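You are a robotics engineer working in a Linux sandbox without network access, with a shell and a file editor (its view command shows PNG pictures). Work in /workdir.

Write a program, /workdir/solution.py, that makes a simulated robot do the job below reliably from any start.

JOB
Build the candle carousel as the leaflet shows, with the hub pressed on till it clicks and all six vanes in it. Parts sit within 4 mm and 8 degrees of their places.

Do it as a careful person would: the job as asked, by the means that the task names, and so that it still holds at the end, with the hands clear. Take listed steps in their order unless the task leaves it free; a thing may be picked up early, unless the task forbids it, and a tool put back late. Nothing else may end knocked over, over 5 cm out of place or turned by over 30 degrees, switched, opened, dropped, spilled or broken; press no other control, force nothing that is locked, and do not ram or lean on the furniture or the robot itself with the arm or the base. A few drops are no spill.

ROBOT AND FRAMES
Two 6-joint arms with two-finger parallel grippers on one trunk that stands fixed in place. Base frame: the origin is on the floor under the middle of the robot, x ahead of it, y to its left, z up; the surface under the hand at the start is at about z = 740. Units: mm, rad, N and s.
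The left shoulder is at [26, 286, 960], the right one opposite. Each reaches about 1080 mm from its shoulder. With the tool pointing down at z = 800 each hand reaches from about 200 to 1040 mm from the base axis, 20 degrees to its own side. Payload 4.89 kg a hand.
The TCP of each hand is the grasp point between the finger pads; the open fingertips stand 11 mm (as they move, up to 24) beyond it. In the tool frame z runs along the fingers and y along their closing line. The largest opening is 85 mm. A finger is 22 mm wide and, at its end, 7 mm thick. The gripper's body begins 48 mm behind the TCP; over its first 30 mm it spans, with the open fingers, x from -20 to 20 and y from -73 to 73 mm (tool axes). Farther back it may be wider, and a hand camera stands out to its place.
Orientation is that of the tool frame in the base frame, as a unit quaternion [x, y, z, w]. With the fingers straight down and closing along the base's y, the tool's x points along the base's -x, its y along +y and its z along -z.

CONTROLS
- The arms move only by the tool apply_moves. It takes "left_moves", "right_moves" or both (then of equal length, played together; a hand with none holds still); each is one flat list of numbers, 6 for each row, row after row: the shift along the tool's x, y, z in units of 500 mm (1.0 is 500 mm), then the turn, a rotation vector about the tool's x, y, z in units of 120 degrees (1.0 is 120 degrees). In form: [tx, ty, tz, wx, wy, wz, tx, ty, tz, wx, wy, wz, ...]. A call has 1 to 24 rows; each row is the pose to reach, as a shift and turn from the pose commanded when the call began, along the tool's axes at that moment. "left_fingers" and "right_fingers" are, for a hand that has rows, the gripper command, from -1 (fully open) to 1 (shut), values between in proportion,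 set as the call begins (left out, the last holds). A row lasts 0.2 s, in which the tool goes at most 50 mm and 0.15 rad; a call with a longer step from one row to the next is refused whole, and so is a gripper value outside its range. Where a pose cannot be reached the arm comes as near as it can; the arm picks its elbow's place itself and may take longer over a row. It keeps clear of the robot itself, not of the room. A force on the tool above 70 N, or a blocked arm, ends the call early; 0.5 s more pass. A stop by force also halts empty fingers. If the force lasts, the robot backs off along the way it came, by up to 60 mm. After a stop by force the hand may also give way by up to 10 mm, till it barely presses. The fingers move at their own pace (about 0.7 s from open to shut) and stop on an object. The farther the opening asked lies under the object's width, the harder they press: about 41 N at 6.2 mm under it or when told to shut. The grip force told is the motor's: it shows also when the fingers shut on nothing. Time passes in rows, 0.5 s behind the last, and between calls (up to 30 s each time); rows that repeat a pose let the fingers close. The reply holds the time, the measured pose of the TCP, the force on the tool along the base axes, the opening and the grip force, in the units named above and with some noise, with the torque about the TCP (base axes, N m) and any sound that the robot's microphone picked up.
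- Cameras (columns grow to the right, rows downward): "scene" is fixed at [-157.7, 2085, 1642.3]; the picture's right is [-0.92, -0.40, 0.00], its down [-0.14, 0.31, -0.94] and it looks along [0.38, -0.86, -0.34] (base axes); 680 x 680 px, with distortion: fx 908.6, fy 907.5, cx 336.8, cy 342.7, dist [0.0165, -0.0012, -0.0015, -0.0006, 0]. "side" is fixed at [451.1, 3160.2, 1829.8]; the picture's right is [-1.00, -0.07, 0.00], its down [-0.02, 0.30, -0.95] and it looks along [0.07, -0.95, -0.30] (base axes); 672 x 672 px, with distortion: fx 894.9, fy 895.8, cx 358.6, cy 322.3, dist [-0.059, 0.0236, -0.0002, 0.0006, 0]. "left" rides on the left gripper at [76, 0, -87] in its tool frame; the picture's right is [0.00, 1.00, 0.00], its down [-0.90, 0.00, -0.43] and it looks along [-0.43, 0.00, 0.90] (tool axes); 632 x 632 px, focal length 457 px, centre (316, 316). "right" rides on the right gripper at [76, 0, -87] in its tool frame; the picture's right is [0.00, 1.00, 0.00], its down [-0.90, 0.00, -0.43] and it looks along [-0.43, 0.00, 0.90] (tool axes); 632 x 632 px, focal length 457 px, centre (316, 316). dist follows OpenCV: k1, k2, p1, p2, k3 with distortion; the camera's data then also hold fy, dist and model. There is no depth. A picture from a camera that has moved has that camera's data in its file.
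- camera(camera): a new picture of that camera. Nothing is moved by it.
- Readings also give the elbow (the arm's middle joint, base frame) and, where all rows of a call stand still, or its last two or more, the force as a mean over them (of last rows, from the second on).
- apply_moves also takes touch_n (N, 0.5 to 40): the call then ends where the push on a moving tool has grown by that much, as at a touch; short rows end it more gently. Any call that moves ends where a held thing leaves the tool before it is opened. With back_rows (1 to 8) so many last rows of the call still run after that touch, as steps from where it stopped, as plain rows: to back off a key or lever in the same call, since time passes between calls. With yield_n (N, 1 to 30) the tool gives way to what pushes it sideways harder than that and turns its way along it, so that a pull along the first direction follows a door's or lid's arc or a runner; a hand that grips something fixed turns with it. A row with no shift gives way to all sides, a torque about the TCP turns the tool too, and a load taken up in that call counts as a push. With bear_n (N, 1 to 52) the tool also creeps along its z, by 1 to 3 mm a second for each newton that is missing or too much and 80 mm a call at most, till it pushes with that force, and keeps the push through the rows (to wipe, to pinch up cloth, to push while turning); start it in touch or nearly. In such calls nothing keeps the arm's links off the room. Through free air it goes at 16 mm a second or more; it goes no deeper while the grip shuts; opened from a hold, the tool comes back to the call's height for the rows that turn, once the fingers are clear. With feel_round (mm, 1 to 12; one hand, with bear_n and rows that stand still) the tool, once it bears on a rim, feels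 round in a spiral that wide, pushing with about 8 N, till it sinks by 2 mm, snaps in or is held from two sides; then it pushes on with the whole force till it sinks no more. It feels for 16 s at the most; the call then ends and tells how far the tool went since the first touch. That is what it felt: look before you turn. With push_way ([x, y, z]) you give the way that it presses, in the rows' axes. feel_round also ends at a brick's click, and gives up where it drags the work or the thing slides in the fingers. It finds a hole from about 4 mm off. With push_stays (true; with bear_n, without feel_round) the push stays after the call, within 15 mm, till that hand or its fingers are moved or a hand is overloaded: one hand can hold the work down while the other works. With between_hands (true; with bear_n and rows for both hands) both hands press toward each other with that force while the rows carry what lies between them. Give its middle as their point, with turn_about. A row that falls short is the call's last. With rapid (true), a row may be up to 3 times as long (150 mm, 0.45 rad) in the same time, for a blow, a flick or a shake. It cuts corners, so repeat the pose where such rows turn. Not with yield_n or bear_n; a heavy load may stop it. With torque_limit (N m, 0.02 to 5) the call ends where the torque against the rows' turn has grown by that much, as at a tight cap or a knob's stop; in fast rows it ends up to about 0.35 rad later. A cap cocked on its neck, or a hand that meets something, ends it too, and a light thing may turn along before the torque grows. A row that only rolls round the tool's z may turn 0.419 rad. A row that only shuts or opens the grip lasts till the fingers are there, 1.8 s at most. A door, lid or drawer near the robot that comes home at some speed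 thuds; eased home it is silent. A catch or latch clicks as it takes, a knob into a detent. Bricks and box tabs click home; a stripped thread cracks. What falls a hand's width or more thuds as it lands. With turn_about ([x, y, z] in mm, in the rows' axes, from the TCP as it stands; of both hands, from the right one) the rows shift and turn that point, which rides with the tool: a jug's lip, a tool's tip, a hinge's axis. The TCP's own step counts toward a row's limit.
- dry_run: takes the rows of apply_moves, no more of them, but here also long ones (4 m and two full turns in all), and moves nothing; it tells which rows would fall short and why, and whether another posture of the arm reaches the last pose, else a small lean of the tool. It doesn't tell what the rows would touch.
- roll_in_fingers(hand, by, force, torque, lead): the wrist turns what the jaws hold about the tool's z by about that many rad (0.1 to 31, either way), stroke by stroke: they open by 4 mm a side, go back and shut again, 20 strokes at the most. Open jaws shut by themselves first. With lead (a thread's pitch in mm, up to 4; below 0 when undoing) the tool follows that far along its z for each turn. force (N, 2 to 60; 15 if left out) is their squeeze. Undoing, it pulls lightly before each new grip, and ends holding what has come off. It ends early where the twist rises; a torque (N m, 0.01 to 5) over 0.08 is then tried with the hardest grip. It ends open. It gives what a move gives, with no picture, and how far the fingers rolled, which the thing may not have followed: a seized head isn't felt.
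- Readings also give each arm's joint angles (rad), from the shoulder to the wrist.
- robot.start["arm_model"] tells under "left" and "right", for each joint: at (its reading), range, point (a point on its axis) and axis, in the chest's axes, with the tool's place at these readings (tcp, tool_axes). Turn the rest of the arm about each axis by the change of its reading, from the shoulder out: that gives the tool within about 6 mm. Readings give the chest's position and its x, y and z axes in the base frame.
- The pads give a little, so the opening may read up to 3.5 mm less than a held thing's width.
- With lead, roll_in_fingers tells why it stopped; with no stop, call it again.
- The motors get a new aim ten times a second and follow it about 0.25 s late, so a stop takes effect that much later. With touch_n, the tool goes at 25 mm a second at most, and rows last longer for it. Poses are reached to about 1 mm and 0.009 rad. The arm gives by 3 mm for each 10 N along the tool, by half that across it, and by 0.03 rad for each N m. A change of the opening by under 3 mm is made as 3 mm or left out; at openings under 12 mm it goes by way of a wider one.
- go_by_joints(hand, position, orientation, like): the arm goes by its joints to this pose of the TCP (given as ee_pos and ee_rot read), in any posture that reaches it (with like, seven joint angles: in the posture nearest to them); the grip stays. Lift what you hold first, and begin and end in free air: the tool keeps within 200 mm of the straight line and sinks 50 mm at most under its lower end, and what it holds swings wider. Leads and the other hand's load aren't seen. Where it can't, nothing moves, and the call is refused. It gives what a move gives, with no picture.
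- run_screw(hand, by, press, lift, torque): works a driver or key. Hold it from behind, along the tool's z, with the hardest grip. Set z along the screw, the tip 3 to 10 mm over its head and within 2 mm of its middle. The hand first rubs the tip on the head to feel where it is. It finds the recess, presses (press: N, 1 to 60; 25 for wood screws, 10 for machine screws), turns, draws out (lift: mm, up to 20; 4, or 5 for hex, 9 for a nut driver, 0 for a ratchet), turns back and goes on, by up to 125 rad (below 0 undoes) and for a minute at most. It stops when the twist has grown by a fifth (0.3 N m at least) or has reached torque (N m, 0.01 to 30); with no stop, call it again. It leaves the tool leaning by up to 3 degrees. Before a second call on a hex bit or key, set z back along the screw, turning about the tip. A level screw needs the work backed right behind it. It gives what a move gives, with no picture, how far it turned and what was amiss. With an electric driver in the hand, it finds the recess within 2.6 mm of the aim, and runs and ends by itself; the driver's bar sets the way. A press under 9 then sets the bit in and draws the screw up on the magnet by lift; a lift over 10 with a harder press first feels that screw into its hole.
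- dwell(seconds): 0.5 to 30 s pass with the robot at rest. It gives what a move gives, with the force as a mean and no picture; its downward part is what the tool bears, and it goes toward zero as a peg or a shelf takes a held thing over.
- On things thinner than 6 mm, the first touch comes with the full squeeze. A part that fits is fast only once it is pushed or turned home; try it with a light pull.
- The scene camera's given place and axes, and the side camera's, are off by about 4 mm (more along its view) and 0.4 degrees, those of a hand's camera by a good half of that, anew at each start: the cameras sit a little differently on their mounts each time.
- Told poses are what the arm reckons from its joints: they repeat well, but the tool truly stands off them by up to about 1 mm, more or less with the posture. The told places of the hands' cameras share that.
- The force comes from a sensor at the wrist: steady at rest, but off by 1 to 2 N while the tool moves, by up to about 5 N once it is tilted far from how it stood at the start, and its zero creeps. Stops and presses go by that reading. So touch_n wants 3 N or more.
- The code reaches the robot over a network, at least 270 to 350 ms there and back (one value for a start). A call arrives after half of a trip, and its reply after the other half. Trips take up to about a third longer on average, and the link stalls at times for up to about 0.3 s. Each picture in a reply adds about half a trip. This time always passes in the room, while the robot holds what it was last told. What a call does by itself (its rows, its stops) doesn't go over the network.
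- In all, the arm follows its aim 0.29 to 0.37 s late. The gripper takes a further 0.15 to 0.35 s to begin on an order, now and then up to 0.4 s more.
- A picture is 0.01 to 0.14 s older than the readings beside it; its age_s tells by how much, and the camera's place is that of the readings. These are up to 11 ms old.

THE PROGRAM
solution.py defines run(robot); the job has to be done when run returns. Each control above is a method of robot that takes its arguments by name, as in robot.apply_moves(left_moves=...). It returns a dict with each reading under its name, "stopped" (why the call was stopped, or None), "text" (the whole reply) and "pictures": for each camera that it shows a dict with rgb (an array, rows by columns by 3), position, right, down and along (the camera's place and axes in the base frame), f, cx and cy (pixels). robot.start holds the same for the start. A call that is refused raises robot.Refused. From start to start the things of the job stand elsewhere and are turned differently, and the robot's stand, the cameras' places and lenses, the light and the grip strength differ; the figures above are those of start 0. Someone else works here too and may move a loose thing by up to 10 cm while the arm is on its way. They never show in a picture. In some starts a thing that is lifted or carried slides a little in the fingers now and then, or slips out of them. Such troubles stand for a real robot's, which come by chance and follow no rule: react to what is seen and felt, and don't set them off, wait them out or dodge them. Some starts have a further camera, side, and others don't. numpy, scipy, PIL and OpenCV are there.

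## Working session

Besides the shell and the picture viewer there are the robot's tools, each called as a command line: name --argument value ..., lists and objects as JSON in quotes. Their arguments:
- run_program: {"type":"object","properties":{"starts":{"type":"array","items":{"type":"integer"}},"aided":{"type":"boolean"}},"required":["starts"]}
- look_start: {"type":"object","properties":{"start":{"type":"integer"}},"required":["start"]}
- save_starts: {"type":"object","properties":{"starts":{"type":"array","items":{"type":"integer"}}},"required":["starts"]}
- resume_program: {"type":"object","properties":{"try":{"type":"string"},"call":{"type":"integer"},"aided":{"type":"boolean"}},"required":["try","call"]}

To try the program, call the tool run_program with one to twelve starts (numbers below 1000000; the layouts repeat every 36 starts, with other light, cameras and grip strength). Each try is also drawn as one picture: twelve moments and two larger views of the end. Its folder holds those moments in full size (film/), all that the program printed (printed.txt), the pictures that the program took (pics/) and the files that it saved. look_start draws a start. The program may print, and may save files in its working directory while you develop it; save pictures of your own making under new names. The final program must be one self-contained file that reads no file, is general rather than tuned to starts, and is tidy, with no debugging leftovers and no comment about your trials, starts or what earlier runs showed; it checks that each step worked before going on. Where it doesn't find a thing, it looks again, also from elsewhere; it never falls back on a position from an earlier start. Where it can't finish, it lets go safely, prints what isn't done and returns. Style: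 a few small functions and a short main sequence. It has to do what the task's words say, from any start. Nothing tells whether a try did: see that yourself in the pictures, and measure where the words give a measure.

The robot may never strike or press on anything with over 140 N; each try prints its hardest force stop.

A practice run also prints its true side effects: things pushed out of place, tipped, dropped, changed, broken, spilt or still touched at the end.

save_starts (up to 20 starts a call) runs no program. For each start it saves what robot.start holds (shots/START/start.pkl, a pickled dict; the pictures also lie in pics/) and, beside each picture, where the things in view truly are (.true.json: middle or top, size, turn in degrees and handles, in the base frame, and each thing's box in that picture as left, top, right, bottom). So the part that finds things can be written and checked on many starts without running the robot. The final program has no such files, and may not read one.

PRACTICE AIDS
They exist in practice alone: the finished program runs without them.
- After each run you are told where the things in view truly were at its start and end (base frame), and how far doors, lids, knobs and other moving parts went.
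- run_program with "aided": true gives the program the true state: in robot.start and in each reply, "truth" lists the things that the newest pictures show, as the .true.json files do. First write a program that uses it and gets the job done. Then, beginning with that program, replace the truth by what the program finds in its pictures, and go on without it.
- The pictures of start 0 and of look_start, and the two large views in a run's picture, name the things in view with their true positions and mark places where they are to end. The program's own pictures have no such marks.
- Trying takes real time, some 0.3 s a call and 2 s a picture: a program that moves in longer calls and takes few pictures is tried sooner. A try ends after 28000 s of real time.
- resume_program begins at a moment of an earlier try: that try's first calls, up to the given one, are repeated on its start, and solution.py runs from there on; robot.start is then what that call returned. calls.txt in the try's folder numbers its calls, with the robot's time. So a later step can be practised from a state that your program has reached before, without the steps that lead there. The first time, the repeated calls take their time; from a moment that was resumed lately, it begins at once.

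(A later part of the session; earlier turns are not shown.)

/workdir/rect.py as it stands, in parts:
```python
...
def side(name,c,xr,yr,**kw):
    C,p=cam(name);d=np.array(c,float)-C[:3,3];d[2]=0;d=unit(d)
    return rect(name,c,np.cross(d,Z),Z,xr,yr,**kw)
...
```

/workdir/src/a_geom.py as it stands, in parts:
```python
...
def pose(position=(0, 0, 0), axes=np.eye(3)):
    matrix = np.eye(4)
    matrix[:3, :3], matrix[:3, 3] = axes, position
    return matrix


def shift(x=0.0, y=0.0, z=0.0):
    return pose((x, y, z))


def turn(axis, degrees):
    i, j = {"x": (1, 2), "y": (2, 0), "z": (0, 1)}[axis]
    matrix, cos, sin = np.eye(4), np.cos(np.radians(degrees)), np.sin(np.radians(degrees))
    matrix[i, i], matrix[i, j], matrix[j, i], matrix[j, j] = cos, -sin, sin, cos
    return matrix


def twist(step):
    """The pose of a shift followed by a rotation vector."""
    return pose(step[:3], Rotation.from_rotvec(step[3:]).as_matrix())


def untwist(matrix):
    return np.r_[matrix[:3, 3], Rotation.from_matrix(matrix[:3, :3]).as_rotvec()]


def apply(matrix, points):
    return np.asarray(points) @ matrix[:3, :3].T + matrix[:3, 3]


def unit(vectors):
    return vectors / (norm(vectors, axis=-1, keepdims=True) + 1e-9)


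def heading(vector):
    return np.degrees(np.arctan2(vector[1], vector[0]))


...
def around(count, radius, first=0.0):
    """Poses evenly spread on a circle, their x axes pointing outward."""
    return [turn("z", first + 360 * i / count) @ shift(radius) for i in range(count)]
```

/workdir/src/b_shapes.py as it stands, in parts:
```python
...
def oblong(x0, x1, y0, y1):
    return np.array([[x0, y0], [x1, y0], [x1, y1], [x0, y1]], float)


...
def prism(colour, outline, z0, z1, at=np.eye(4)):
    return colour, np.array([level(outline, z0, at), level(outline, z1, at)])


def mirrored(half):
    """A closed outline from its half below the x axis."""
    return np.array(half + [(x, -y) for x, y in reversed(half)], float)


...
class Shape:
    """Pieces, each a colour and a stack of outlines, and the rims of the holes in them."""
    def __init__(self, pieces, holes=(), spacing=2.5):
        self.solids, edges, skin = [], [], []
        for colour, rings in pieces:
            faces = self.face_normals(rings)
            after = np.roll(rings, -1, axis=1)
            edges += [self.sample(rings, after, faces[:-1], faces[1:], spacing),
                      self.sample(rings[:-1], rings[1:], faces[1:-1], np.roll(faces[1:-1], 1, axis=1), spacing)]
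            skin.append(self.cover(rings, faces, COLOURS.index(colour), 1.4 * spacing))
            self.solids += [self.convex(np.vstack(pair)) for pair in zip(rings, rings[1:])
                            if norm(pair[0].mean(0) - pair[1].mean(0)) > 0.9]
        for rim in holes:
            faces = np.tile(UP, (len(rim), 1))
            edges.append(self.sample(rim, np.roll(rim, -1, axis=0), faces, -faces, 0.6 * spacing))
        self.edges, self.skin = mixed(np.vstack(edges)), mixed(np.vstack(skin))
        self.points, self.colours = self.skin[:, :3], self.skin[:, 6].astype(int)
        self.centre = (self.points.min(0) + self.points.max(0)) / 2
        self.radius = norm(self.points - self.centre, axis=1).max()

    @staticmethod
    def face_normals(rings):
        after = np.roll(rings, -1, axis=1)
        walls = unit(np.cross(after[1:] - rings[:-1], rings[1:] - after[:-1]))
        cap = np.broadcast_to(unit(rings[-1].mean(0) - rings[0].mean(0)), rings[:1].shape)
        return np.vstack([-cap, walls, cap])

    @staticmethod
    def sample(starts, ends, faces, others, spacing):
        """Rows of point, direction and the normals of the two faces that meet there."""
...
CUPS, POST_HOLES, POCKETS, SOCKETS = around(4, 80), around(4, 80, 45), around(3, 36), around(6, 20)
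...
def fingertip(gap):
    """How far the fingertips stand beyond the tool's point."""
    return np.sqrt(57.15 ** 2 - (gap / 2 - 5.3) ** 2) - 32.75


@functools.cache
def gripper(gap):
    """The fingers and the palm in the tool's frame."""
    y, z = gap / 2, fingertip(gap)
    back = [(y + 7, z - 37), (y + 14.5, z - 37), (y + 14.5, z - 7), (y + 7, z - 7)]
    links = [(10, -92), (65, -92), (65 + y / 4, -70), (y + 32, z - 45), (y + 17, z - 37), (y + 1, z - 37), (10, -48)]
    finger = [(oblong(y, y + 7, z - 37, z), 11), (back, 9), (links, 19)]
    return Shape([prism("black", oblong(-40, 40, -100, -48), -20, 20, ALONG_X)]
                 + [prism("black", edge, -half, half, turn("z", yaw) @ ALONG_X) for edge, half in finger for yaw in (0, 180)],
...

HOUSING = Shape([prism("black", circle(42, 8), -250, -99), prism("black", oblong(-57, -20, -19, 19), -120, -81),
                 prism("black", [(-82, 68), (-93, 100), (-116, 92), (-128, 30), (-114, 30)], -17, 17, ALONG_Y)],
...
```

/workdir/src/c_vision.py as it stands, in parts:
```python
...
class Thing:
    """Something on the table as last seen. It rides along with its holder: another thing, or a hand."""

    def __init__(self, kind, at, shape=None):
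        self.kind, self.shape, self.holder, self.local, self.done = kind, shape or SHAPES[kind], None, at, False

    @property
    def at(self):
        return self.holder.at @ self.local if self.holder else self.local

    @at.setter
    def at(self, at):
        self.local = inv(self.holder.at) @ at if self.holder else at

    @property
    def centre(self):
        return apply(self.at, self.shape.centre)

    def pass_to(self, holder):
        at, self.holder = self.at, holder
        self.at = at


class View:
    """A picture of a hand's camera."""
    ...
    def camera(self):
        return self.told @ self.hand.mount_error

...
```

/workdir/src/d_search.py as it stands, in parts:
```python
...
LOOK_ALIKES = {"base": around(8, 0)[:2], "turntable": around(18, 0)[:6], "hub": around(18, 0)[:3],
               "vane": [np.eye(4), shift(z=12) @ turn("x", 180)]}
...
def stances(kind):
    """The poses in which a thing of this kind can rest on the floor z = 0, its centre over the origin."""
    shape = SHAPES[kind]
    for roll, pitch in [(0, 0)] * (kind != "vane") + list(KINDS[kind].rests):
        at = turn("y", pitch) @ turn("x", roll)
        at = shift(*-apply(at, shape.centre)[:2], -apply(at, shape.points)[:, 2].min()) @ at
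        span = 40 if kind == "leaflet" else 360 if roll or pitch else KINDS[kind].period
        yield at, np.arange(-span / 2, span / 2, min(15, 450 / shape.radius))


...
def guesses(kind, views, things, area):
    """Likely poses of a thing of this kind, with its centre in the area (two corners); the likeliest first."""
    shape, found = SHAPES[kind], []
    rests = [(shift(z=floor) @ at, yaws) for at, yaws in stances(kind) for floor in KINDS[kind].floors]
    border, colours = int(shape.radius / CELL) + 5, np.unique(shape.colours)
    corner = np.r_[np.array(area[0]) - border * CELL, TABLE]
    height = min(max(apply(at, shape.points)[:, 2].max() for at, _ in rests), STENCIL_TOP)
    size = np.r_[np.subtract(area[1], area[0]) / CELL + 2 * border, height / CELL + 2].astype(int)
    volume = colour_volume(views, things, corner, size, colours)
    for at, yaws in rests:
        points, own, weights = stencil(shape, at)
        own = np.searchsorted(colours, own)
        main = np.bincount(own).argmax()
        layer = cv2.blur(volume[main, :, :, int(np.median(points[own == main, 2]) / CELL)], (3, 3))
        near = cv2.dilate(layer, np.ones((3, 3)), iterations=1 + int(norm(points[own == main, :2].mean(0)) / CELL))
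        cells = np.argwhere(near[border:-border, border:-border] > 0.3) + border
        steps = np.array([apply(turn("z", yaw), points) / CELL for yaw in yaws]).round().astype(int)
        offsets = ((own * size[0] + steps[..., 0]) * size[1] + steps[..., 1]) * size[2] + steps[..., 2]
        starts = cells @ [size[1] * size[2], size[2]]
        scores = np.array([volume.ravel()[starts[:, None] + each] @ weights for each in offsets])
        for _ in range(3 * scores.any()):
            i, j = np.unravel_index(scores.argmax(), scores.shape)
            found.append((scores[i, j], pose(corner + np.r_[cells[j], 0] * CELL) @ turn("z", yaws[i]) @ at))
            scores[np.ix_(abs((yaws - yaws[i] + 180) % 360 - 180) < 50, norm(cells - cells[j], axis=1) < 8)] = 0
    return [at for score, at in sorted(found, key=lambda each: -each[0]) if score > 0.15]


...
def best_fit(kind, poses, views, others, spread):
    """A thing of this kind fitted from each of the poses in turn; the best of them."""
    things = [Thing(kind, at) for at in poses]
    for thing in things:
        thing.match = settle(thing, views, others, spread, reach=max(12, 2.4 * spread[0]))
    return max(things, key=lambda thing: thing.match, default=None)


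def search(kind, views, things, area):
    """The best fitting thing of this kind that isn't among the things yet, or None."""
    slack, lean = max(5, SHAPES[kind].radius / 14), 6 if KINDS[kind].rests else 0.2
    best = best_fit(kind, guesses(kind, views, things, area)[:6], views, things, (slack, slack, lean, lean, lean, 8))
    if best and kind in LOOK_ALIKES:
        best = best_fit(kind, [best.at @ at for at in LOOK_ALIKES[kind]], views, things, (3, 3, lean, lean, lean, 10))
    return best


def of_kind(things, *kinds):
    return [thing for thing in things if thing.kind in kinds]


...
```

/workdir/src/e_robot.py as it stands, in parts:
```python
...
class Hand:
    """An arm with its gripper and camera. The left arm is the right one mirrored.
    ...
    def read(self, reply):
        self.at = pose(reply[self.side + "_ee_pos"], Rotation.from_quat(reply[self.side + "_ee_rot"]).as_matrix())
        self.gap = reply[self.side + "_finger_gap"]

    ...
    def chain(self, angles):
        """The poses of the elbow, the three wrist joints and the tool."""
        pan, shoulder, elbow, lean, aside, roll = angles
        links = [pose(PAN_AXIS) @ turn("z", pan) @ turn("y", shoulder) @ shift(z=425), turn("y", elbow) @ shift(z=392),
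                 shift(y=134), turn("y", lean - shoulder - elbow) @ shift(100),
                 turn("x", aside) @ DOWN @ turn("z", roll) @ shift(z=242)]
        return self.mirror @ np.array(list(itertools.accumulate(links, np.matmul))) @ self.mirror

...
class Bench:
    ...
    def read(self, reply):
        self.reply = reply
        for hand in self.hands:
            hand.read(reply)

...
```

View /workdir/v/m.png

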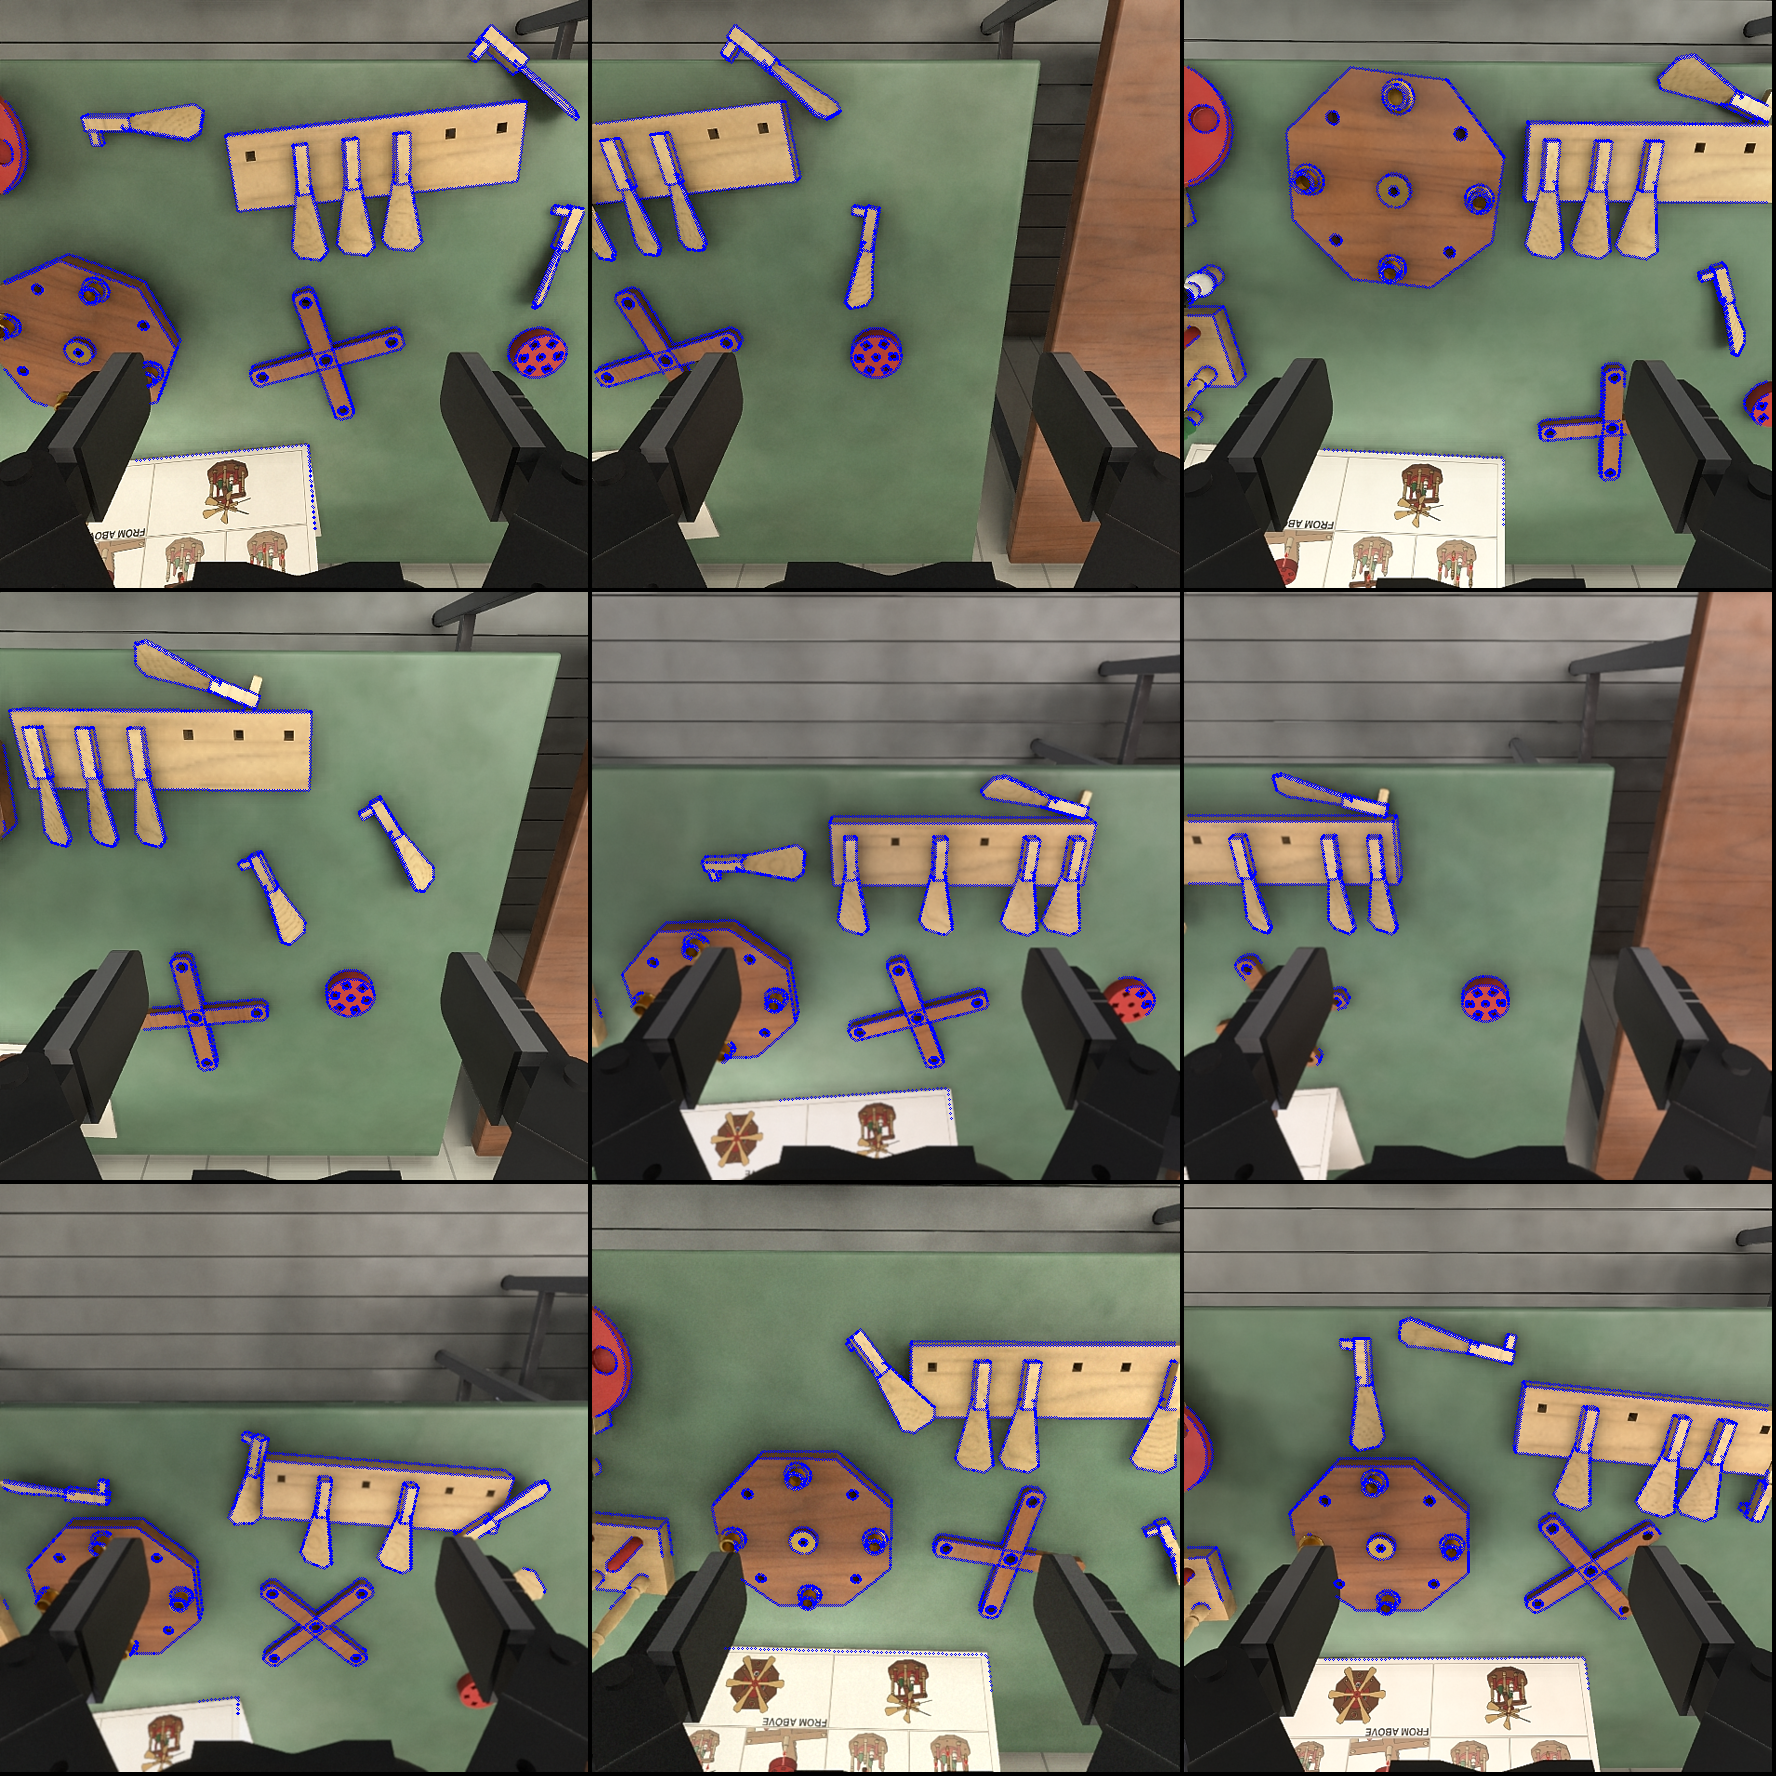

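```bash
cd /workdir && python3 - <<'E'
p='src/b_shapes.py';s=open(p).read()
s=s.replace('''    @staticmethod
    def face_normals''','''    def distance(self, points):
        """How far each point is from the shape, negative inside; beside an edge it comes out a little short."""
        return np.min([(points @ planes[:, :3].T + planes[:, 3]).max(1) for planes, *_ in self.solids], axis=0)

    @staticmethod
    def face_normals''')
s=s.replace('''        self.centre = (self.points.min(0) + self.points.max(0)) / 2
        self.radius = norm(self.points - self.centre, axis=1).max()
''','''        self.corners = np.vstack([solid.corners for solid in self.solids])
        self.centre = (self.corners.min(0) + self.corners.max(0)) / 2
        self.radius = norm(self.corners - self.centre, axis=1).max()
''')
s=s.replace('''HOUSING = Shape(''','''@functools.cache
def crate(shape):
    """The box around a shape."""
    (x0, y0, z0), (x1, y1, z1) = shape.corners.min(0), shape.corners.max(0)
    return Shape([prism("wood", oblong(x0, x1, y0, y1), z0, z1)], spacing=8.0)


HOUSING = Shape(''')
open(p,'w').write(s)
p='src/c_vision.py';s=open(p).read()
s=s.replace('''    def pass_to(self''','''    @property
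    def points(self):
        return apply(self.at, self.shape.points)

    def distance(self, points):
        return self.shape.distance(apply(inv(self.at), points))

    def pass_to(self''')
open(p,'w').write(s)
p='src/d_search.py';s=open(p).read()
s=s.replace('''        best = best_fit(kind, [best.at @ at for at in LOOK_ALIKES[kind]], views, things, (3, 3, lean, lean, lean, 10))
''','''        twins = [Thing(kind, best.at @ at) for at in LOOK_ALIKES[kind]]
        sunk = [sum((other.distance(twin.points[:300]) < -2).sum() for other in things) for twin in twins]
        poses = [twin.at for twin, count in zip(twins, sunk) if count < min(sunk) + 4]
        best = best_fit(kind, poses, views, things, (3, 3, lean, lean, lean, 10))
''')
s=s.replace("apply(at, shape.points)[:, 2].min()","apply(at, shape.corners)[:, 2].min()").replace("apply(at, shape.points)[:, 2].max()","apply(at, shape.corners)[:, 2].max()")
open(p,'w').write(s)
E
cat > src/f_plan.py <<'E'
# ---------------------------------------------------------------- planning

Grip = collections.namedtuple("Grip", "tool width cost")
Place = collections.namedtuple("Place", "holder local depth")
Reach = collections.namedtuple("Reach", "cost hand grip spin place")
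ROOMY, TIGHT, SPARE_GAP = 10.0, 1.5, 14


def grips(at, width, depths, pitches=(0, -15, 15, -30, 30, -45, 45, -60), yaws=(0,), cost=0.0):
    """Grips that close along the y axis of the pose and come from above it, the fingertips a depth beyond it."""
    return [Grip(at @ turn("z", yaw) @ turn("y", pitch) @ DOWN @ shift(z=depth - fingertip(width)), width,
                 cost + abs(pitch) / 10 + (depths[0] - depth) / 2 + 3 * ((pitch > 20) if yaw < 180 else (pitch < -20)))
            for pitch in pitches for yaw in yaws for depth in depths]


GRIPS = {
    "turntable": grips(shift(z=140), 12, [14]) + grips(shift(z=70), 12, [12], [-45, -60], cost=4),
    "snowman": grips(shift(z=26.5), 26, [12, 8, 4]),
    "tree": grips(shift(z=19), 28, [9, 6, 3]),
    "candle": grips(shift(z=48), 14, [14]) + grips(shift(z=45), 14, [-1], [-45, 45, -60], cost=8),
    "post": grips(shift(z=121), 18, [13]) + grips(shift(z=72), 16, [12, 0], [-45, -60], cost=4),
    "yoke": grips(shift(45, 0, 6), 24, [4.5, 2, -1], [0, -15, 15, -30, 30], (0, 180)),
    "hub": grips(shift(z=9), 58, [7, 4, 1], [0, -15, 15, -30, 30], (0, 15, 30, 45)),
    "vane": grips(shift(19, 0, 6), 12, [4.5, 2, -1], [0, -15, 15, -30, 30, -45, 45], (0, 180)),
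}
# A vane on its side is picked up by its peg and handed to the other hand.
PEG_GRIPS = [grip for side in (90, -90) for at, width in ((shift(z=-13.5) @ turn("x", side) @ turn("z", 90), 8),
                                                        (shift(-4, 0, -1) @ turn("x", side), 26))
             for grip in grips(at, width, [4, 2.5, 1], [0, -10, 10, -25, 25], (0, 180), width / 13)]
SPINS = {kind: around({"yoke": 4, "hub": 6, "vane": 1}.get(kind, 24), 0) for kind in GRIPS}
# What each part goes into, its seats there, and how far it sinks from the first possible touch.
SEATS = {
    "turntable": ("base", [shift(z=14)], 22),
    "snowman": ("turntable", [shift(z=28.5) @ at for at in POCKETS], 6),
    "tree": ("turntable", [shift(z=28.5) @ at for at in POCKETS], 6),
    "candle": ("base", [shift(z=29.7) @ at for at in CUPS], 14.3),
    "post": ("base", [shift(z=14) @ at for at in POST_HOLES], 14),
    "yoke": ("base", [shift(z=143) @ turn("z", 45)], 45),
    "hub": ("turntable", [shift(z=158)], 16),
    "vane": ("hub", [shift(z=18) @ at for at in SOCKETS], 14),
}


def seat(place):
    return place.holder.at @ place.local


def free_places(kind, things):
    name, seats, depth = SEATS[kind]
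    holder, = of_kind(things, name)
    if kind == "hub":
        seats = [seats[0] @ turn("z", heading(holder.centre - PAN_AXIS * [1, -1, 1]) - heading(holder.at[:, 0]))]
    return [Place(holder, at, depth) for at in seats
            if not any(thing.done and thing.holder is holder and norm((thing.local - at)[:3, 3]) < 10 for thing in things)]


class Room:
    """What a hand must keep clear of: the table, and points all over the things."""

    def __init__(self, things):
        self.points = np.vstack([thing.points for thing in things])

    def clearance(self, shape, at, cap):
        corners = apply(at, shape.corners)
        near = self.points[self.points[:, 2] > corners[:, 2].min() - cap]
        near = near[((near > corners.min(0) - cap) & (near < corners.max(0) + cap)).all(1)]
        return shape.distance(apply(inv(at), near)).min(initial=cap) if corners[:, 2].min() > TABLE + 0.7 else 0

    def room_for(self, hand, at, gap, cap=ROOMY):
        """The clearance of a hand, with its wrist, at the pose; 0 if that is out of reach."""
        posture = hand.posture(at)
        if posture is None:
            return 0
        wrist = hand.chain(posture)[1:4, :3, 3]
        high = self.points[self.points[:, 2] > wrist[:, 2].min() - 65 - cap]
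        return min(self.clearance(gripper(round(gap)), at, cap), self.clearance(HOUSING, at, cap + 3) - 3,
                   norm(high[:, None] - wrist, axis=2).min(initial=1e3) - 65)


def strain(hand, at, rise):
    """What it costs the arm to stand at the pose and as much higher; infinite if it can't."""
    postures = [hand.posture(shift(z=z) @ at, spare=4) for z in (0, rise)]
    if postures[0] is None or postures[1] is None:
        return np.inf
    return max(0, 40 - postures[1][2]) / 5 + abs(postures[0][5]) / 60 + norm(postures[0][3:5]) / 30


def best_reach(hand, grip, goals, room, rise, limit):
    """The cheapest way, under the limit, to come down with this grip on one of the goals (pose, spin, place)."""
    best = None
    tools = [(strain(hand, at @ spin @ grip.tool, rise), at @ spin @ grip.tool, spin, place) for at, spin, place in goals]
    for cost, tool, spin, place in sorted(tools, key=lambda each: each[0]):
        clearance = ROOMY
        for z in np.linspace(0, rise, 5):
            if cost + (ROOMY - clearance) ** 2 / 8 < limit and clearance > TIGHT:
                clearance = min(clearance, room.room_for(hand, shift(z=z) @ tool, grip.width + SPARE_GAP))
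        cost += (ROOMY - clearance) ** 2 / 8
        if cost < limit and clearance > TIGHT:
            best, limit = Reach(cost, hand, grip, spin, place), cost
    return best


def hover_height(kind, depth):
    return {"hub": 90}.get(kind, depth + 25)


PICK_RISE = 60


def plan_direct(part, places, hands, things):
    """The cheapest pick and placing with one hand, as two reaches, or None."""
    best, limit = None, 40
    room, others = Room(things), Room([thing for thing in things if thing is not part])
    picks = [(part.at, spin, None) for spin in SPINS[part.kind]]
    goals = [(seat(place), spin, place) for place in places for spin in SPINS[part.kind]]
    for grip, hand in itertools.product(sorted(GRIPS[part.kind], key=lambda grip: grip.cost), hands):
        pick = grip.cost < limit and best_reach(hand, grip, picks, room, PICK_RISE, limit - grip.cost)
        put = pick and best_reach(hand, grip, goals, others, hover_height(part.kind, places[0].depth), limit - grip.cost - pick.cost)
        if put:
            best, limit = (pick, put), grip.cost + pick.cost + put.cost
    return best
E
cat > t_plan.py <<'E'
from dev import *
import sys
def load(s):
    return [Thing(k,a) for k,a,h in pickle.load(open(f'/workdir/v/layout{s}.pkl','rb'))]
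STEPS=[('turntable',),('snowman','tree'),('candle',),('post',),('yoke',),('hub',),('vane',)]
def gname(g): return f"{round(np.degrees(np.arctan2(g.tool[2,0],-g.tool[2,2])))}"
for s in map(int,sys.argv[1:]):
    things=load(s);hands=[Hand(n) for n in SIDES];out=[];t0=time.time()
    for kinds in STEPS:
        for part in of_kind(things,*kinds):
            places=free_places(part.kind,things)
            if part.kind!='vane': places=[max(places,key=lambda p:norm((seat(p)[:3,3]-PAN_AXIS)[:2]))]
            plan=plan_direct(part,places,hands,things)
            if plan:
                a,b=plan;out.append(f"{part.kind[0]}{a.hand.side[0].upper()}{gname(a.grip)}:{a.cost:.0f}+{b.cost:.0f}")
                part.at=seat(b.place)@b.spin@inv(a.spin);part.pass_to(b.place.holder)
            else:
                out.append(part.kind[0]+'--');part.at=seat(places[0]);part.pass_to(places[0].holder)
            part.done=True
    print(s,of_kind(things,'base')[0].at[:2,3].round(),f'{time.time()-t0:.0f}s',' '.join(out),flush=True)
E
export OMP_NUM_THREADS=1 OPENBLAS_NUM_THREADS=1; python3 t_find.py 9 34 | cut -c1-200 & python3 t_plan.py 0 1 2 3 20 19; wait
```

```text
0 [752.   7.] 12s tR0:3+0 sR15:2+14 tL-30:2+5 tR-30:2+5 cR0:2+2 cR-15:2+2 cR-15:2+1 cR0:2+0 pR-15:2+1 pR0:1+0 pR0:1+0 pR0:3+0 yL0:2+1 hL0:1+0 vL0:2+2 vL0:3+2 vL0:3+4 v-- v-- v--
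1 [817. -21.] 10s tR0:3+1 sL-45:6+6 tR-30:2+5 tR-30:2+4 cR-30:2+2 cR-15:2+2 cR-15:2+1 cR0:2+0 pR-15:2+2 pR0:1+2 pR0:1+0 pR0:1+0 yL0:1+1 hL-15:2+1 vL0:2+6 vL0:3+6 v-- v-- v-- v--
2 [751.  23.] 8s tR0:1+0 sL-30:2+4 tR-30:2+5 tR-30:2+5 cR0:2+3 cR-15:2+2 cR-15:2+1 cR0:2+0 pR-15:2+1 pR0:1+0 pR0:2+0 pR-15:2+1 yL0:1+0 hL0:1+0 vL0:3+2 vL0:3+2 vL0:5+1 v-- v-- v--
== 9 19s n=25 cal 0.78 lea48 bas40 rac43 tra51 yok52 tur74 blo79 hub86 can74 pos43 sno56 tre50 van67 odd [] rej []
== 34 18s n=25 cal 0.70 lea41 bas44 rac50 tra59 yok39 tur65 blo73 hub77 can68 pos50 sno51 tre50 van60 odd [] rej []
3 [689.  22.] 11s tL0:1+0 sL-30:2+4 tR-30:2+5 tR-30:2+4 cR0:2+1 cR-15:2+1 cR-15:2+2 cL0:1+0 pR0:1+0 pR0:1+0 pR0:1+0 pR0:1+0 yL0:2+0 hL0:1+0 vL0:3+1 vL0:3+3 vL0:5+3 v-- v-- v--
20 [845.  -2.] 9s tR-15:3+1 sL-30:4+3 tR-30:2+6 tL-30:2+4 cL-45:4+3 cR-15:2+1 cR-15:2+1 cR0:2+0 pR-30:2+1 pR-15:2+2 pR0:1+0 pR0:1+0 yL0:1+1 hL-15:2+1 vR0:6+3 vL15:7+3 vL-15:7+8 v-- v-- v--
19 [800.  38.] 8s tR-15:2+1 sR-30:2+7 tR15:4+11 tL-30:2+4 cR-15:2+3 cR-15:2+6 cR-15:2+1 cR0:2+0 pR-30:2+1 pR-15:2+1 pR0:1+1 pR0:1+0 yL0:2+0 hL0:1+2 vL0:3+3 vL0:3+3 vL0:2+6 v-- v-- v--
```

```bash
cd /workdir && cat > src/e_robot.py <<'E'
# ---------------------------------------------------------------- the arms

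DOWN = turn("y", 180)
PAN_AXIS = np.array([60.0, -420, 960])
LOWEST, HIGHEST = np.array([[-100, -60, 14, -75, -65, -170, 35], [100, 105, 158, 75, 65, 170, 235]])


class Trouble(Exception):
    """A step went otherwise than planned."""


class Hand:
    """An arm with its gripper and camera. The left arm is the right one mirrored.

    A posture holds, in degrees: pan, shoulder, elbow, the tool's lean in and out of the arm's plane, and its roll.
    """

    def __init__(self, side):
        self.side, self.mirror = side, np.diag([1.0, -1 if side == "left" else 1, 1, 1])
        self.mount_error, self.load, self.load_gap = np.eye(4), None, 0

    def read(self, reply):
        self.at = pose(reply[self.side + "_ee_pos"], Rotation.from_quat(reply[self.side + "_ee_rot"]).as_matrix())
        self.gap = reply[self.side + "_finger_gap"]

    @property
    def body(self):
        return [Thing("hand", self.at, shape) for shape in (gripper(round(self.gap)), HOUSING)]

    def downward(self, x, outward, z, yaw=0):
        """The pose with the fingers down, that far out on the hand's own side."""
        return self.mirror @ shift(x, -outward, z) @ turn("z", yaw) @ DOWN @ self.mirror

    def posture(self, at):
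        at = self.mirror @ at @ self.mirror
        x, y, z = at[:3, 3] - 242 * at[:3, 2] - PAN_AXIS
        radius = np.sqrt(max(x * x + y * y - 134 ** 2, 1))
        pan = np.degrees(np.arctan2(y, x) - np.arctan2(134, radius))
        axes = (turn("z", -pan) @ at)[:3, :3]
        lean = np.arctan2(-axes[0, 2], -axes[2, 2])
        out, up = radius - 100 * np.cos(lean), z + 100 * np.sin(lean)
        elbow = np.arccos(min(max((out ** 2 + up ** 2 - 425 ** 2 - 392 ** 2) / (2 * 425 * 392), -1), 1))
        shoulder = np.arctan2(out, up) - np.arctan2(392 * np.sin(elbow), 425 + 392 * np.cos(elbow))
        forward = np.array([np.cos(lean), 0, -np.sin(lean)]) @ axes
        aside, roll = np.arctan2(axes[1, 2], norm(axes[::2, 2])), np.arctan2(forward[1], -forward[0])
        return np.append(pan, np.degrees([shoulder, elbow, lean, aside, roll]))

    def chain(self, posture):
        """The poses of the elbow, the three wrist joints and the tool."""
        pan, shoulder, elbow, lean, aside, roll = posture
        links = [pose(PAN_AXIS) @ turn("z", pan) @ turn("y", shoulder) @ shift(z=425), turn("y", elbow) @ shift(z=392),
                 shift(y=134), turn("y", lean - shoulder - elbow) @ shift(100),
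                 turn("x", aside) @ DOWN @ turn("z", roll) @ shift(z=242)]
        return self.mirror @ np.array(list(itertools.accumulate(links, np.matmul))) @ self.mirror

    def raised(self, at, height):
        """The posture with the tool at that height over the pose, or drawn in if the arm is too short for that."""
        rise = max(height - at[2, 3], 0)
        posture = self.posture(shift(z=rise) @ at)
        return posture if slack(posture) > 4 else self.posture(at) - [0, rise / 14, 0, 0, 0, 0]

    def sweep(self, postures):
        """Tool poses a row apart while the joints go through the postures; it pauses at each of them."""
        poses = []
        for start, end in zip(postures, postures[1:]):
            rough = [self.chain(posture)[-1] for posture in np.linspace(start, end, 6)]
            count = int(5 * max(map(rows_between, rough, rough[1:])) + 0.99)
            poses += [self.chain(posture)[-1] for posture in np.linspace(start, end, count + 1)[1:]]
            poses += poses[-1:] * (count > 0)
        return poses or [self.chain(postures[-1])[-1]]


def slack(posture):
    """How many degrees the posture stays within the limits of the joints."""
    angles = np.append(posture, posture[1] + posture[2] - posture[3])
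    return min((angles - LOWEST).min(), (HIGHEST - angles).min())


def rows_between(start, end, step=45):
    move = untwist(inv(start) @ end)
    return max(norm(move[:3]) / step, norm(move[3:]) / 0.135)


def line(start, end, step=45):
    """Tool poses a row apart on the straight way to the end."""
    count, move = int(rows_between(start, end, step)) + 1, untwist(inv(start) @ end)
    return [start @ twist(move * (i + 1) / count) for i in range(count)]


class Bench:
    """The robot, and what it knows of the things on the table."""

    def __init__(self, robot):
        self.robot, self.hands, self.things = robot, [Hand(side) for side in SIDES], []
        self.read(robot.start)

    def read(self, reply):
        self.reply = reply
        for hand in self.hands:
            hand.read(reply)

    def other(self, hand):
        return self.hands[hand is self.hands[0]]

    def around(self, hand, *but):
        """What can be in the way of a hand or of its camera."""
        return [thing for thing in self.things if thing not in but] + self.other(hand).body

    def play(self, paths, gap=None, **options):
        """Runs the hands along their paths together. Returns why it was stopped, or None."""
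        count = max(map(len, paths.values()))
        for first in range(0, count, 24):
            for hand, path in paths.items():
                rows = (path + path[-1:] * count)[first:min(first + 24, count)]
                moves = np.array([untwist(inv(hand.at) @ at) for at in rows]) / np.repeat([500, np.radians(120)], 3)
                options[hand.side + "_moves"] = moves.ravel().tolist()
                if gap is not None:
                    options[hand.side + "_fingers"] = float(np.clip(1 - 2 * gap / 85, -1, 1))
            self.read(self.robot.apply_moves(**options))
            self.check_loads()
            if self.reply["stopped"]:
                break
        return self.reply["stopped"]

    def check_loads(self):
        for hand in self.hands:
            if hand.load and hand.gap < 0.4 * hand.load_gap:
                lost, hand.load = hand.load, None
                self.things.remove(lost)
                raise Trouble(f"the {lost.kind} slipped out of the fingers")

    def move(self, hand, goal, gap=None, step=45, **options):
        """Goes straight to the goal."""
        return self.play({hand: line(hand.at, goal, step)}, gap, **options)

    def look(self, hand):
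        view = View(self.robot.camera(camera=hand.side)["pictures"][hand.side], hand)
        hand.at = view.told @ inv(MOUNT)
        return view


E
python3 - <<'E'
p='/workdir/src/f_plan.py';s=open(p).read()
a=s.index('class Room')
s=s[:a]+'''class Room:
    """What a hand must keep clear of: a floor, and points all over the things."""

    def __init__(self, things, floor=TABLE + 0.7):
        self.points, self.floor = np.vstack([thing.points for thing in things]), floor

    def distance(self, shape, at, cap):
        corners = apply(at, shape.corners)
        near = self.points[self.points[:, 2] > corners[:, 2].min() - cap]
        near = near[((near > corners.min(0) - cap) & (near < corners.max(0) + cap)).all(1)]
        return shape.distance(apply(inv(at), near)).min(initial=cap) if corners[:, 2].min() > self.floor else 0

    def clearance(self, hand, at, gap, cap=ROOMY):
        """How near a hand at the pose, or its wrist, comes to anything, up to the cap."""
        wrist = hand.chain(hand.posture(at))[1:4, :3, 3]
        high = self.points[self.points[:, 2] > wrist[:, 2].min() - 65 - cap]
        return min(self.distance(gripper(round(gap)), at, cap), self.distance(HOUSING, at, cap + 3) - 3,
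                   norm(high[:, None] - wrist, axis=2).min(initial=1e3) - 65)


def route(hand, goal, gap, things):
    """Tool poses to the goal: up as far as it takes to be clear of everything, across, and down."""
    room, lowest = Room(things, TABLE + 80), min(hand.at[2, 3], goal[2, 3])
    for height in lowest + np.array([0, 50, 100, 150, 200, 260, 320]):
        above = [hand.raised(at, height) for at in (hand.at, goal)]
        if all(room.clearance(hand, at, gap, 21) > 20
               and (not hand.load or room.distance(crate(hand.load.shape), at @ hand.load.local, 21) > 20)
               for at in [hand.chain(above[0])[-1]] + hand.sweep(above)):
            break
    return hand.sweep([hand.posture(hand.at), *above, hand.posture(goal)])


def strain(hand, at, further):
    """What it costs the arm to stand at the pose and to go on to a further one; infinite if it can't."""
    first, second = hand.posture(at), hand.posture(further)
    if min(slack(first), slack(second)) < 4 or abs(first - second).max() > 60:
        return np.inf
    return max(0, 40 - min(first[2], second[2])) / 5 + abs(first[5]) / 60 + norm(first[3:5]) / 30


def best_reach(hand, grip, goals, room, rise, limit=MOST_COST):
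    """The cheapest way, under the limit, to come down with this grip on one of the goals (pose, spin, place)."""
    best, tools = None, [at @ spin @ grip.tool for at, spin, _ in goals]
    costs = [strain(hand, tool, shift(z=rise) @ tool) for tool in tools]
    for i in np.argsort(costs):
        cost, clearance = costs[i], ROOMY
        for z in np.linspace(0, rise, 5):
            if cost < limit:
                clearance = min(clearance, room.clearance(hand, shift(z=z) @ tools[i], grip.width + SPARE_GAP))
                cost = costs[i] + (ROOMY - clearance) ** 2 / 8 if clearance > TIGHT else np.inf
        if cost < limit:
            best, limit = Reach(cost, hand, grip, *goals[i][1:]), cost
    return best


def hover_height(part, place):
    return 90 if part.kind == "hub" else place.depth + 25


def best_pick(hand, grip, part, room, limit=MOST_COST):
    return best_reach(hand, grip, [(part.at, spin, None) for spin in SPINS[part.kind]], room, PICK_RISE, limit)


def best_put(hand, grip, part, places, room, limit=MOST_COST):
    goals = [(seat(place), spin, place) for place in places for spin in SPINS[part.kind]]
    return best_reach(hand, grip, goals, room, hover_height(part, places[0]), limit)


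def plan_direct(part, places, hands, things):
    """The cheapest way for one hand to bring the part to one of the places, or None."""
    best, limit = None, MOST_COST
    room, others = Room(things), Room([thing for thing in things if thing is not part])
    for grip, hand in itertools.product(sorted(GRIPS[part.kind], key=lambda grip: grip.cost), hands):
        pick = grip.cost < limit and best_pick(hand, grip, part, room, limit - grip.cost)
        put = pick and best_put(hand, grip, part, places, others, limit - grip.cost - pick.cost)
        if put:
            best, limit = Plan(pick, put, None), grip.cost + pick.cost + put.cost
    return best


def meeting(pick, put, things):
    """A pose for a part at which it can go from the one grip to the other, or None."""
    giver = Room([Thing("hand", pick.grip.tool @ shift(z=z), shape)
                  for shape in (gripper(pick.grip.width + SPARE_GAP), gripper(pick.grip.width), HOUSING) for z in (0, -20)], -np.inf)
    if any(giver.distance(shape, put.grip.tool @ shift(z=z), 5) < 2.5
           for shape in (gripper(put.grip.width + SPARE_GAP), gripper(put.grip.width), HOUSING) for z in (0, -20)):
        return None
    left, right = (reach.grip.tool[:3, 2] for reach in sorted((pick, put), key=lambda reach: reach.hand.side))
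    across, up = unit(right - left), -unit(right + left)
    facing, (base,) = pose(axes=np.array([np.cross(across, up), across, up])), of_kind(things, "base")
    poses = [shift(x, y, 1040) @ turn("z", yaw) @ facing for x in (560, 660) for y in (-200, 0, 200) for yaw in (-20, 0, 20)]
    costs = [sum(strain(reach.hand, at @ reach.grip.tool, at @ reach.grip.tool @ shift(z=-BACK_OFF)) for reach in (pick, put))
             + 2 * (norm((at - base.at)[:2, 3]) < 200) for at in poses]
    return poses[np.argmin(costs)] if min(costs) < MOST_COST else None


def plan_hand_over(part, places, hands, things):
    """The cheapest way for one hand to pick a vane up and for the other to put it in, or None."""
    room, others, pairs = Room(things), Room([thing for thing in things if thing is not part]), []
    for giver, taker in (hands, hands[::-1]):
        picks = list(filter(None, (best_pick(giver, grip, part, room) for grip in PEG_GRIPS + GRIPS["vane"])))
        puts = picks and filter(None, (best_put(taker, grip, part, places, others) for grip in GRIPS["vane"]))
        pairs += itertools.product(picks, puts)
    for pick, put in sorted(pairs, key=lambda pair: sum(reach.cost + reach.grip.cost for reach in pair))[:150]:
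        at = meeting(pick, put, things)
        if at is not None:
            return Plan(pick, put, at)
    return None


'''
s=s.replace('''ROOMY, TIGHT, SPARE_GAP = 10.0, 1.5, 14
''','''Plan = collections.namedtuple("Plan", "pick put meeting")
ROOMY, TIGHT, MOST_COST = 10.0, 1.5, 40
SPARE_GAP, PICK_RISE, BACK_OFF = 14, 60, 55
''')
open(p,'w').write(s)
E
cat > t_plan.py <<'E'
from dev import *
import sys
def load(s):
    return [Thing(k,a) for k,a,h in pickle.load(open(f'/workdir/v/layout{s}.pkl','rb'))]
STEPS=[('turntable',),('snowman','tree'),('candle',),('post',),('yoke',),('hub',),('vane',)]
def gname(g): return f"{round(np.degrees(np.arctan2(g.tool[2,0],-g.tool[2,2])))}"
for s in map(int,sys.argv[1:]):
    things=load(s);hands=[Hand(n) for n in SIDES];out=[];t0=time.time()
    for kinds in STEPS:
        for part in sorted(of_kind(things,*kinds),key=lambda t:t.at[2,2]):
            places=free_places(part.kind,things)
            if part.kind!='vane': places=[max(places,key=lambda p:norm((seat(p)[:3,3]-PAN_AXIS)[:2]))]
            plan=plan_direct(part,places,hands,things) or (part.kind=='vane' and plan_hand_over(part,places,hands,things))
            if plan:
                a,b,m=plan
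                if m is not None: out.append(f"H{a.hand.side[0].upper()}w{a.grip.width}/{gname(b.grip)}:{a.cost+a.grip.cost:.0f}+{b.cost+b.grip.cost:.0f}")
                elif a.cost+b.cost>11 or part.kind=='vane': out.append(f"{part.kind[0]}{a.hand.side[0].upper()}{gname(a.grip)}:{a.cost:.0f}+{b.cost:.0f}")
                part.at=seat(b.place)@b.spin@inv(a.spin);part.pass_to(b.place.holder)
            else:
                out.append(part.kind[0]+'--!!!');part.at=seat(places[0]);part.pass_to(places[0].holder)
            part.done=True
    print(s,of_kind(things,'base')[0].at[:2,3].round(),f'{time.time()-t0:.0f}s',' '.join(out),flush=True)
E
export OMP_NUM_THREADS=1 OPENBLAS_NUM_THREADS=1; (python3 t_plan.py $(seq 0 17) > v/a.txt 2>&1 &) ; python3 t_plan.py $(seq 18 35) > v/b.txt 2>&1; sleep 15; cat v/a.txt v/b.txt
```

```text
0 [752.   7.] 14s tR15:1+14 HLw26/-15:6+4 HLw26/-15:5+6 HLw26/-15:6+6 vL0:3+2 vL0:3+5 vL0:2+5
1 [817. -21.] 14s sL-45:7+6 HLw26/-15:6+4 v--!!! v--!!! HLw26/-15:5+6 vL-15:7+7 vR0:7+6
2 [751.  23.] 12s tR15:1+11 HLw26/-15:5+4 HRw26/-15:5+6 HLw26/-15:10+6 vL0:3+3 vL0:3+4 vL0:5+3
3 [689.  22.] 15s HLw26/-15:5+4 HRw26/15:6+5 v--!!! vL0:5+2 vL0:3+4 vR0:5+5
4 [770. 114.] 16s HLw26/-15:5+4 HLw26/-15:6+7 HRw26/15:6+6 vL0:3+2 vL0:3+4 vL0:3+5
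5 [701.  40.] 15s tR15:2+10 v--!!! HRw26/-15:5+4 vL0:3+5 vL0:3+4 vL0:3+4 vL0:3+5
6 [688. -88.] 11s tR15:2+10 v--!!! v--!!! v--!!! vL0:3+3 vL0:2+4 vR0:3+5
7 [ 654. -130.] 17s HLw8/0:9+4 HRw26/-15:6+4 HLw26/-15:5+5 vR0:3+3 vL0:2+4 vR0:3+4
8 [763.  98.] 17s tR15:5+14 HLw26/-15:5+4 HRw26/-15:6+6 vL0:4+1 vL0:4+4 vL0:3+4 vL0:6+3
9 [509.  71.] 15s tR15:2+10 tR15:2+10 v--!!! HLw26/-15:5+5 HLw26/15:5+5 vL-15:8+6 vL0:3+4 vR0:4+5
10 [885.  29.] 18s s--!!! c--!!! v--!!! vL15:7+6 vL15:7+8 v--!!! v--!!! v--!!!
11 [704.  21.] 13s tR15:1+10 v--!!! HLw26/-15:5+4 HLw26/-15:6+6 HLw26/-15:5+7 vL0:4+4 vL0:4+5
12 [750.  -9.] 11s HLw26/-15:6+4 v--!!! v--!!! vL0:2+5 vL0:2+5 vR0:3+5
13 [629. -50.] 15s tR15:2+10 tR15:2+10 HLw26/15:6+4 HLw26/-15:5+4 HRw26/-15:10+6 vL0:5+2 vL0:4+4 vR0:5+4
14 [689.  57.] 14s HLw26/-15:5+4 v--!!! vR0:3+2 vL0:4+4 vL0:3+4 vL0:6+3
15 [701.  24.] 15s sR-30:3+9 v--!!! HLw26/-15:5+4 HLw26/-15:6+6 vL0:2+4 vL0:2+4 vL0:3+5
16 [618. -18.] 14s tR15:1+10 v--!!! v--!!! vL0:3+2 vL0:3+3 vL0:3+4 vR0:4+5
17 [694.  13.] 13s sR15:2+10 HLw26/-15:4+4 HLw26/15:6+5 v--!!! vL0:2+4 vR0:3+4 vR0:7+5
18 [676. -25.] 15s tR15:1+11 HRw26/-15:5+4 HLw26/15:6+5 HLw26/-15:6+5 vL0:4+4 vL0:3+4 vR0:3+4
19 [800.  38.] 11s tR15:4+12 v--!!! v--!!! v--!!! vL0:3+3 vL0:3+7 vL0:5+3
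20 [845.  -2.] 13s tR-15:2+13 HLw26/-15:5+4 HRw26/-15:6+6 HLw8/-15:10+8 vL15:7+5 vL-15:7+8 vR-15:9+8
21 [ 758. -126.] 10s tR15:2+10 HLw26/-15:6+4 v--!!! v--!!! vR0:3+3 vR0:3+5 vR0:3+5
22 [744.  18.] 17s HLw26/-15:5+4 HLw26/-15:6+6 HRw26/-15:6+5 vL0:3+3 vL0:2+4 vR0:5+5
23 [801. -61.] 11s v--!!! v--!!! vR0:6+1 vR0:4+4 vR0:3+5 vL0:3+9
24 [694.  61.] 15s tL15:2+11 HLw26/-15:5+4 v--!!! vL0:3+3 vL0:2+4 vL0:2+4 vR0:3+5
25 [633. -84.] 13s tR15:2+10 v--!!! HLw26/-15:5+4 v--!!! vL0:2+4 vR0:4+4 vR0:4+5
26 [771.  12.] 16s tL15:4+11 HLw26/-15:4+4 v--!!! vL0:3+3 vL0:3+5 vL0:2+5 v--!!!
27 [655. -16.] 17s tR15:3+11 HLw8/0:10+4 HRw26/-15:8+4 HLw26/-15:5+5 v--!!! vL0:2+4 vR0:3+4
28 [772.  38.] 15s tR15:1+11 HLw26/-15:6+4 HRw26/-15:9+5 HLw26/-15:5+6 vL0:4+4 vL0:3+5 vL0:5+3
29 [758. -72.] 14s tR15:2+11 HLw26/-15:6+4 HRw26/-15:6+6 vR0:3+2 vR0:3+3 vL-15:4+8 vR0:3+5
30 [780. -66.] 11s tR15:1+10 HLw26/-15:6+4 v--!!! v--!!! vR0:5+3 vL0:4+3 vL-15:8+9
31 [728. -47.] 14s tR15:1+10 HRw26/-15:5+4 v--!!! v--!!! vL0:4+4 vL0:3+5 vL0:3+5
32 [699.  -7.] 15s tR15:2+10 HLw26/-15:5+4 HLw26/15:6+5 HLw26/15:5+6 vL0:4+4 vL0:3+4 vR0:3+5
33 [ 707. -146.] 14s HLw26/15:6+4 HRw26/-15:6+4 HLw8/0:10+5 v--!!! vR0:3+4 vL0:2+6
34 [773. -61.] 12s v--!!! v--!!! vL0:3+4 vR0:4+3 vR0:3+5 vR-15:8+8
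35 [699.  85.] 14s v--!!! v--!!! v--!!! vL0:2+2 vL0:2+3 vL0:3+5
```

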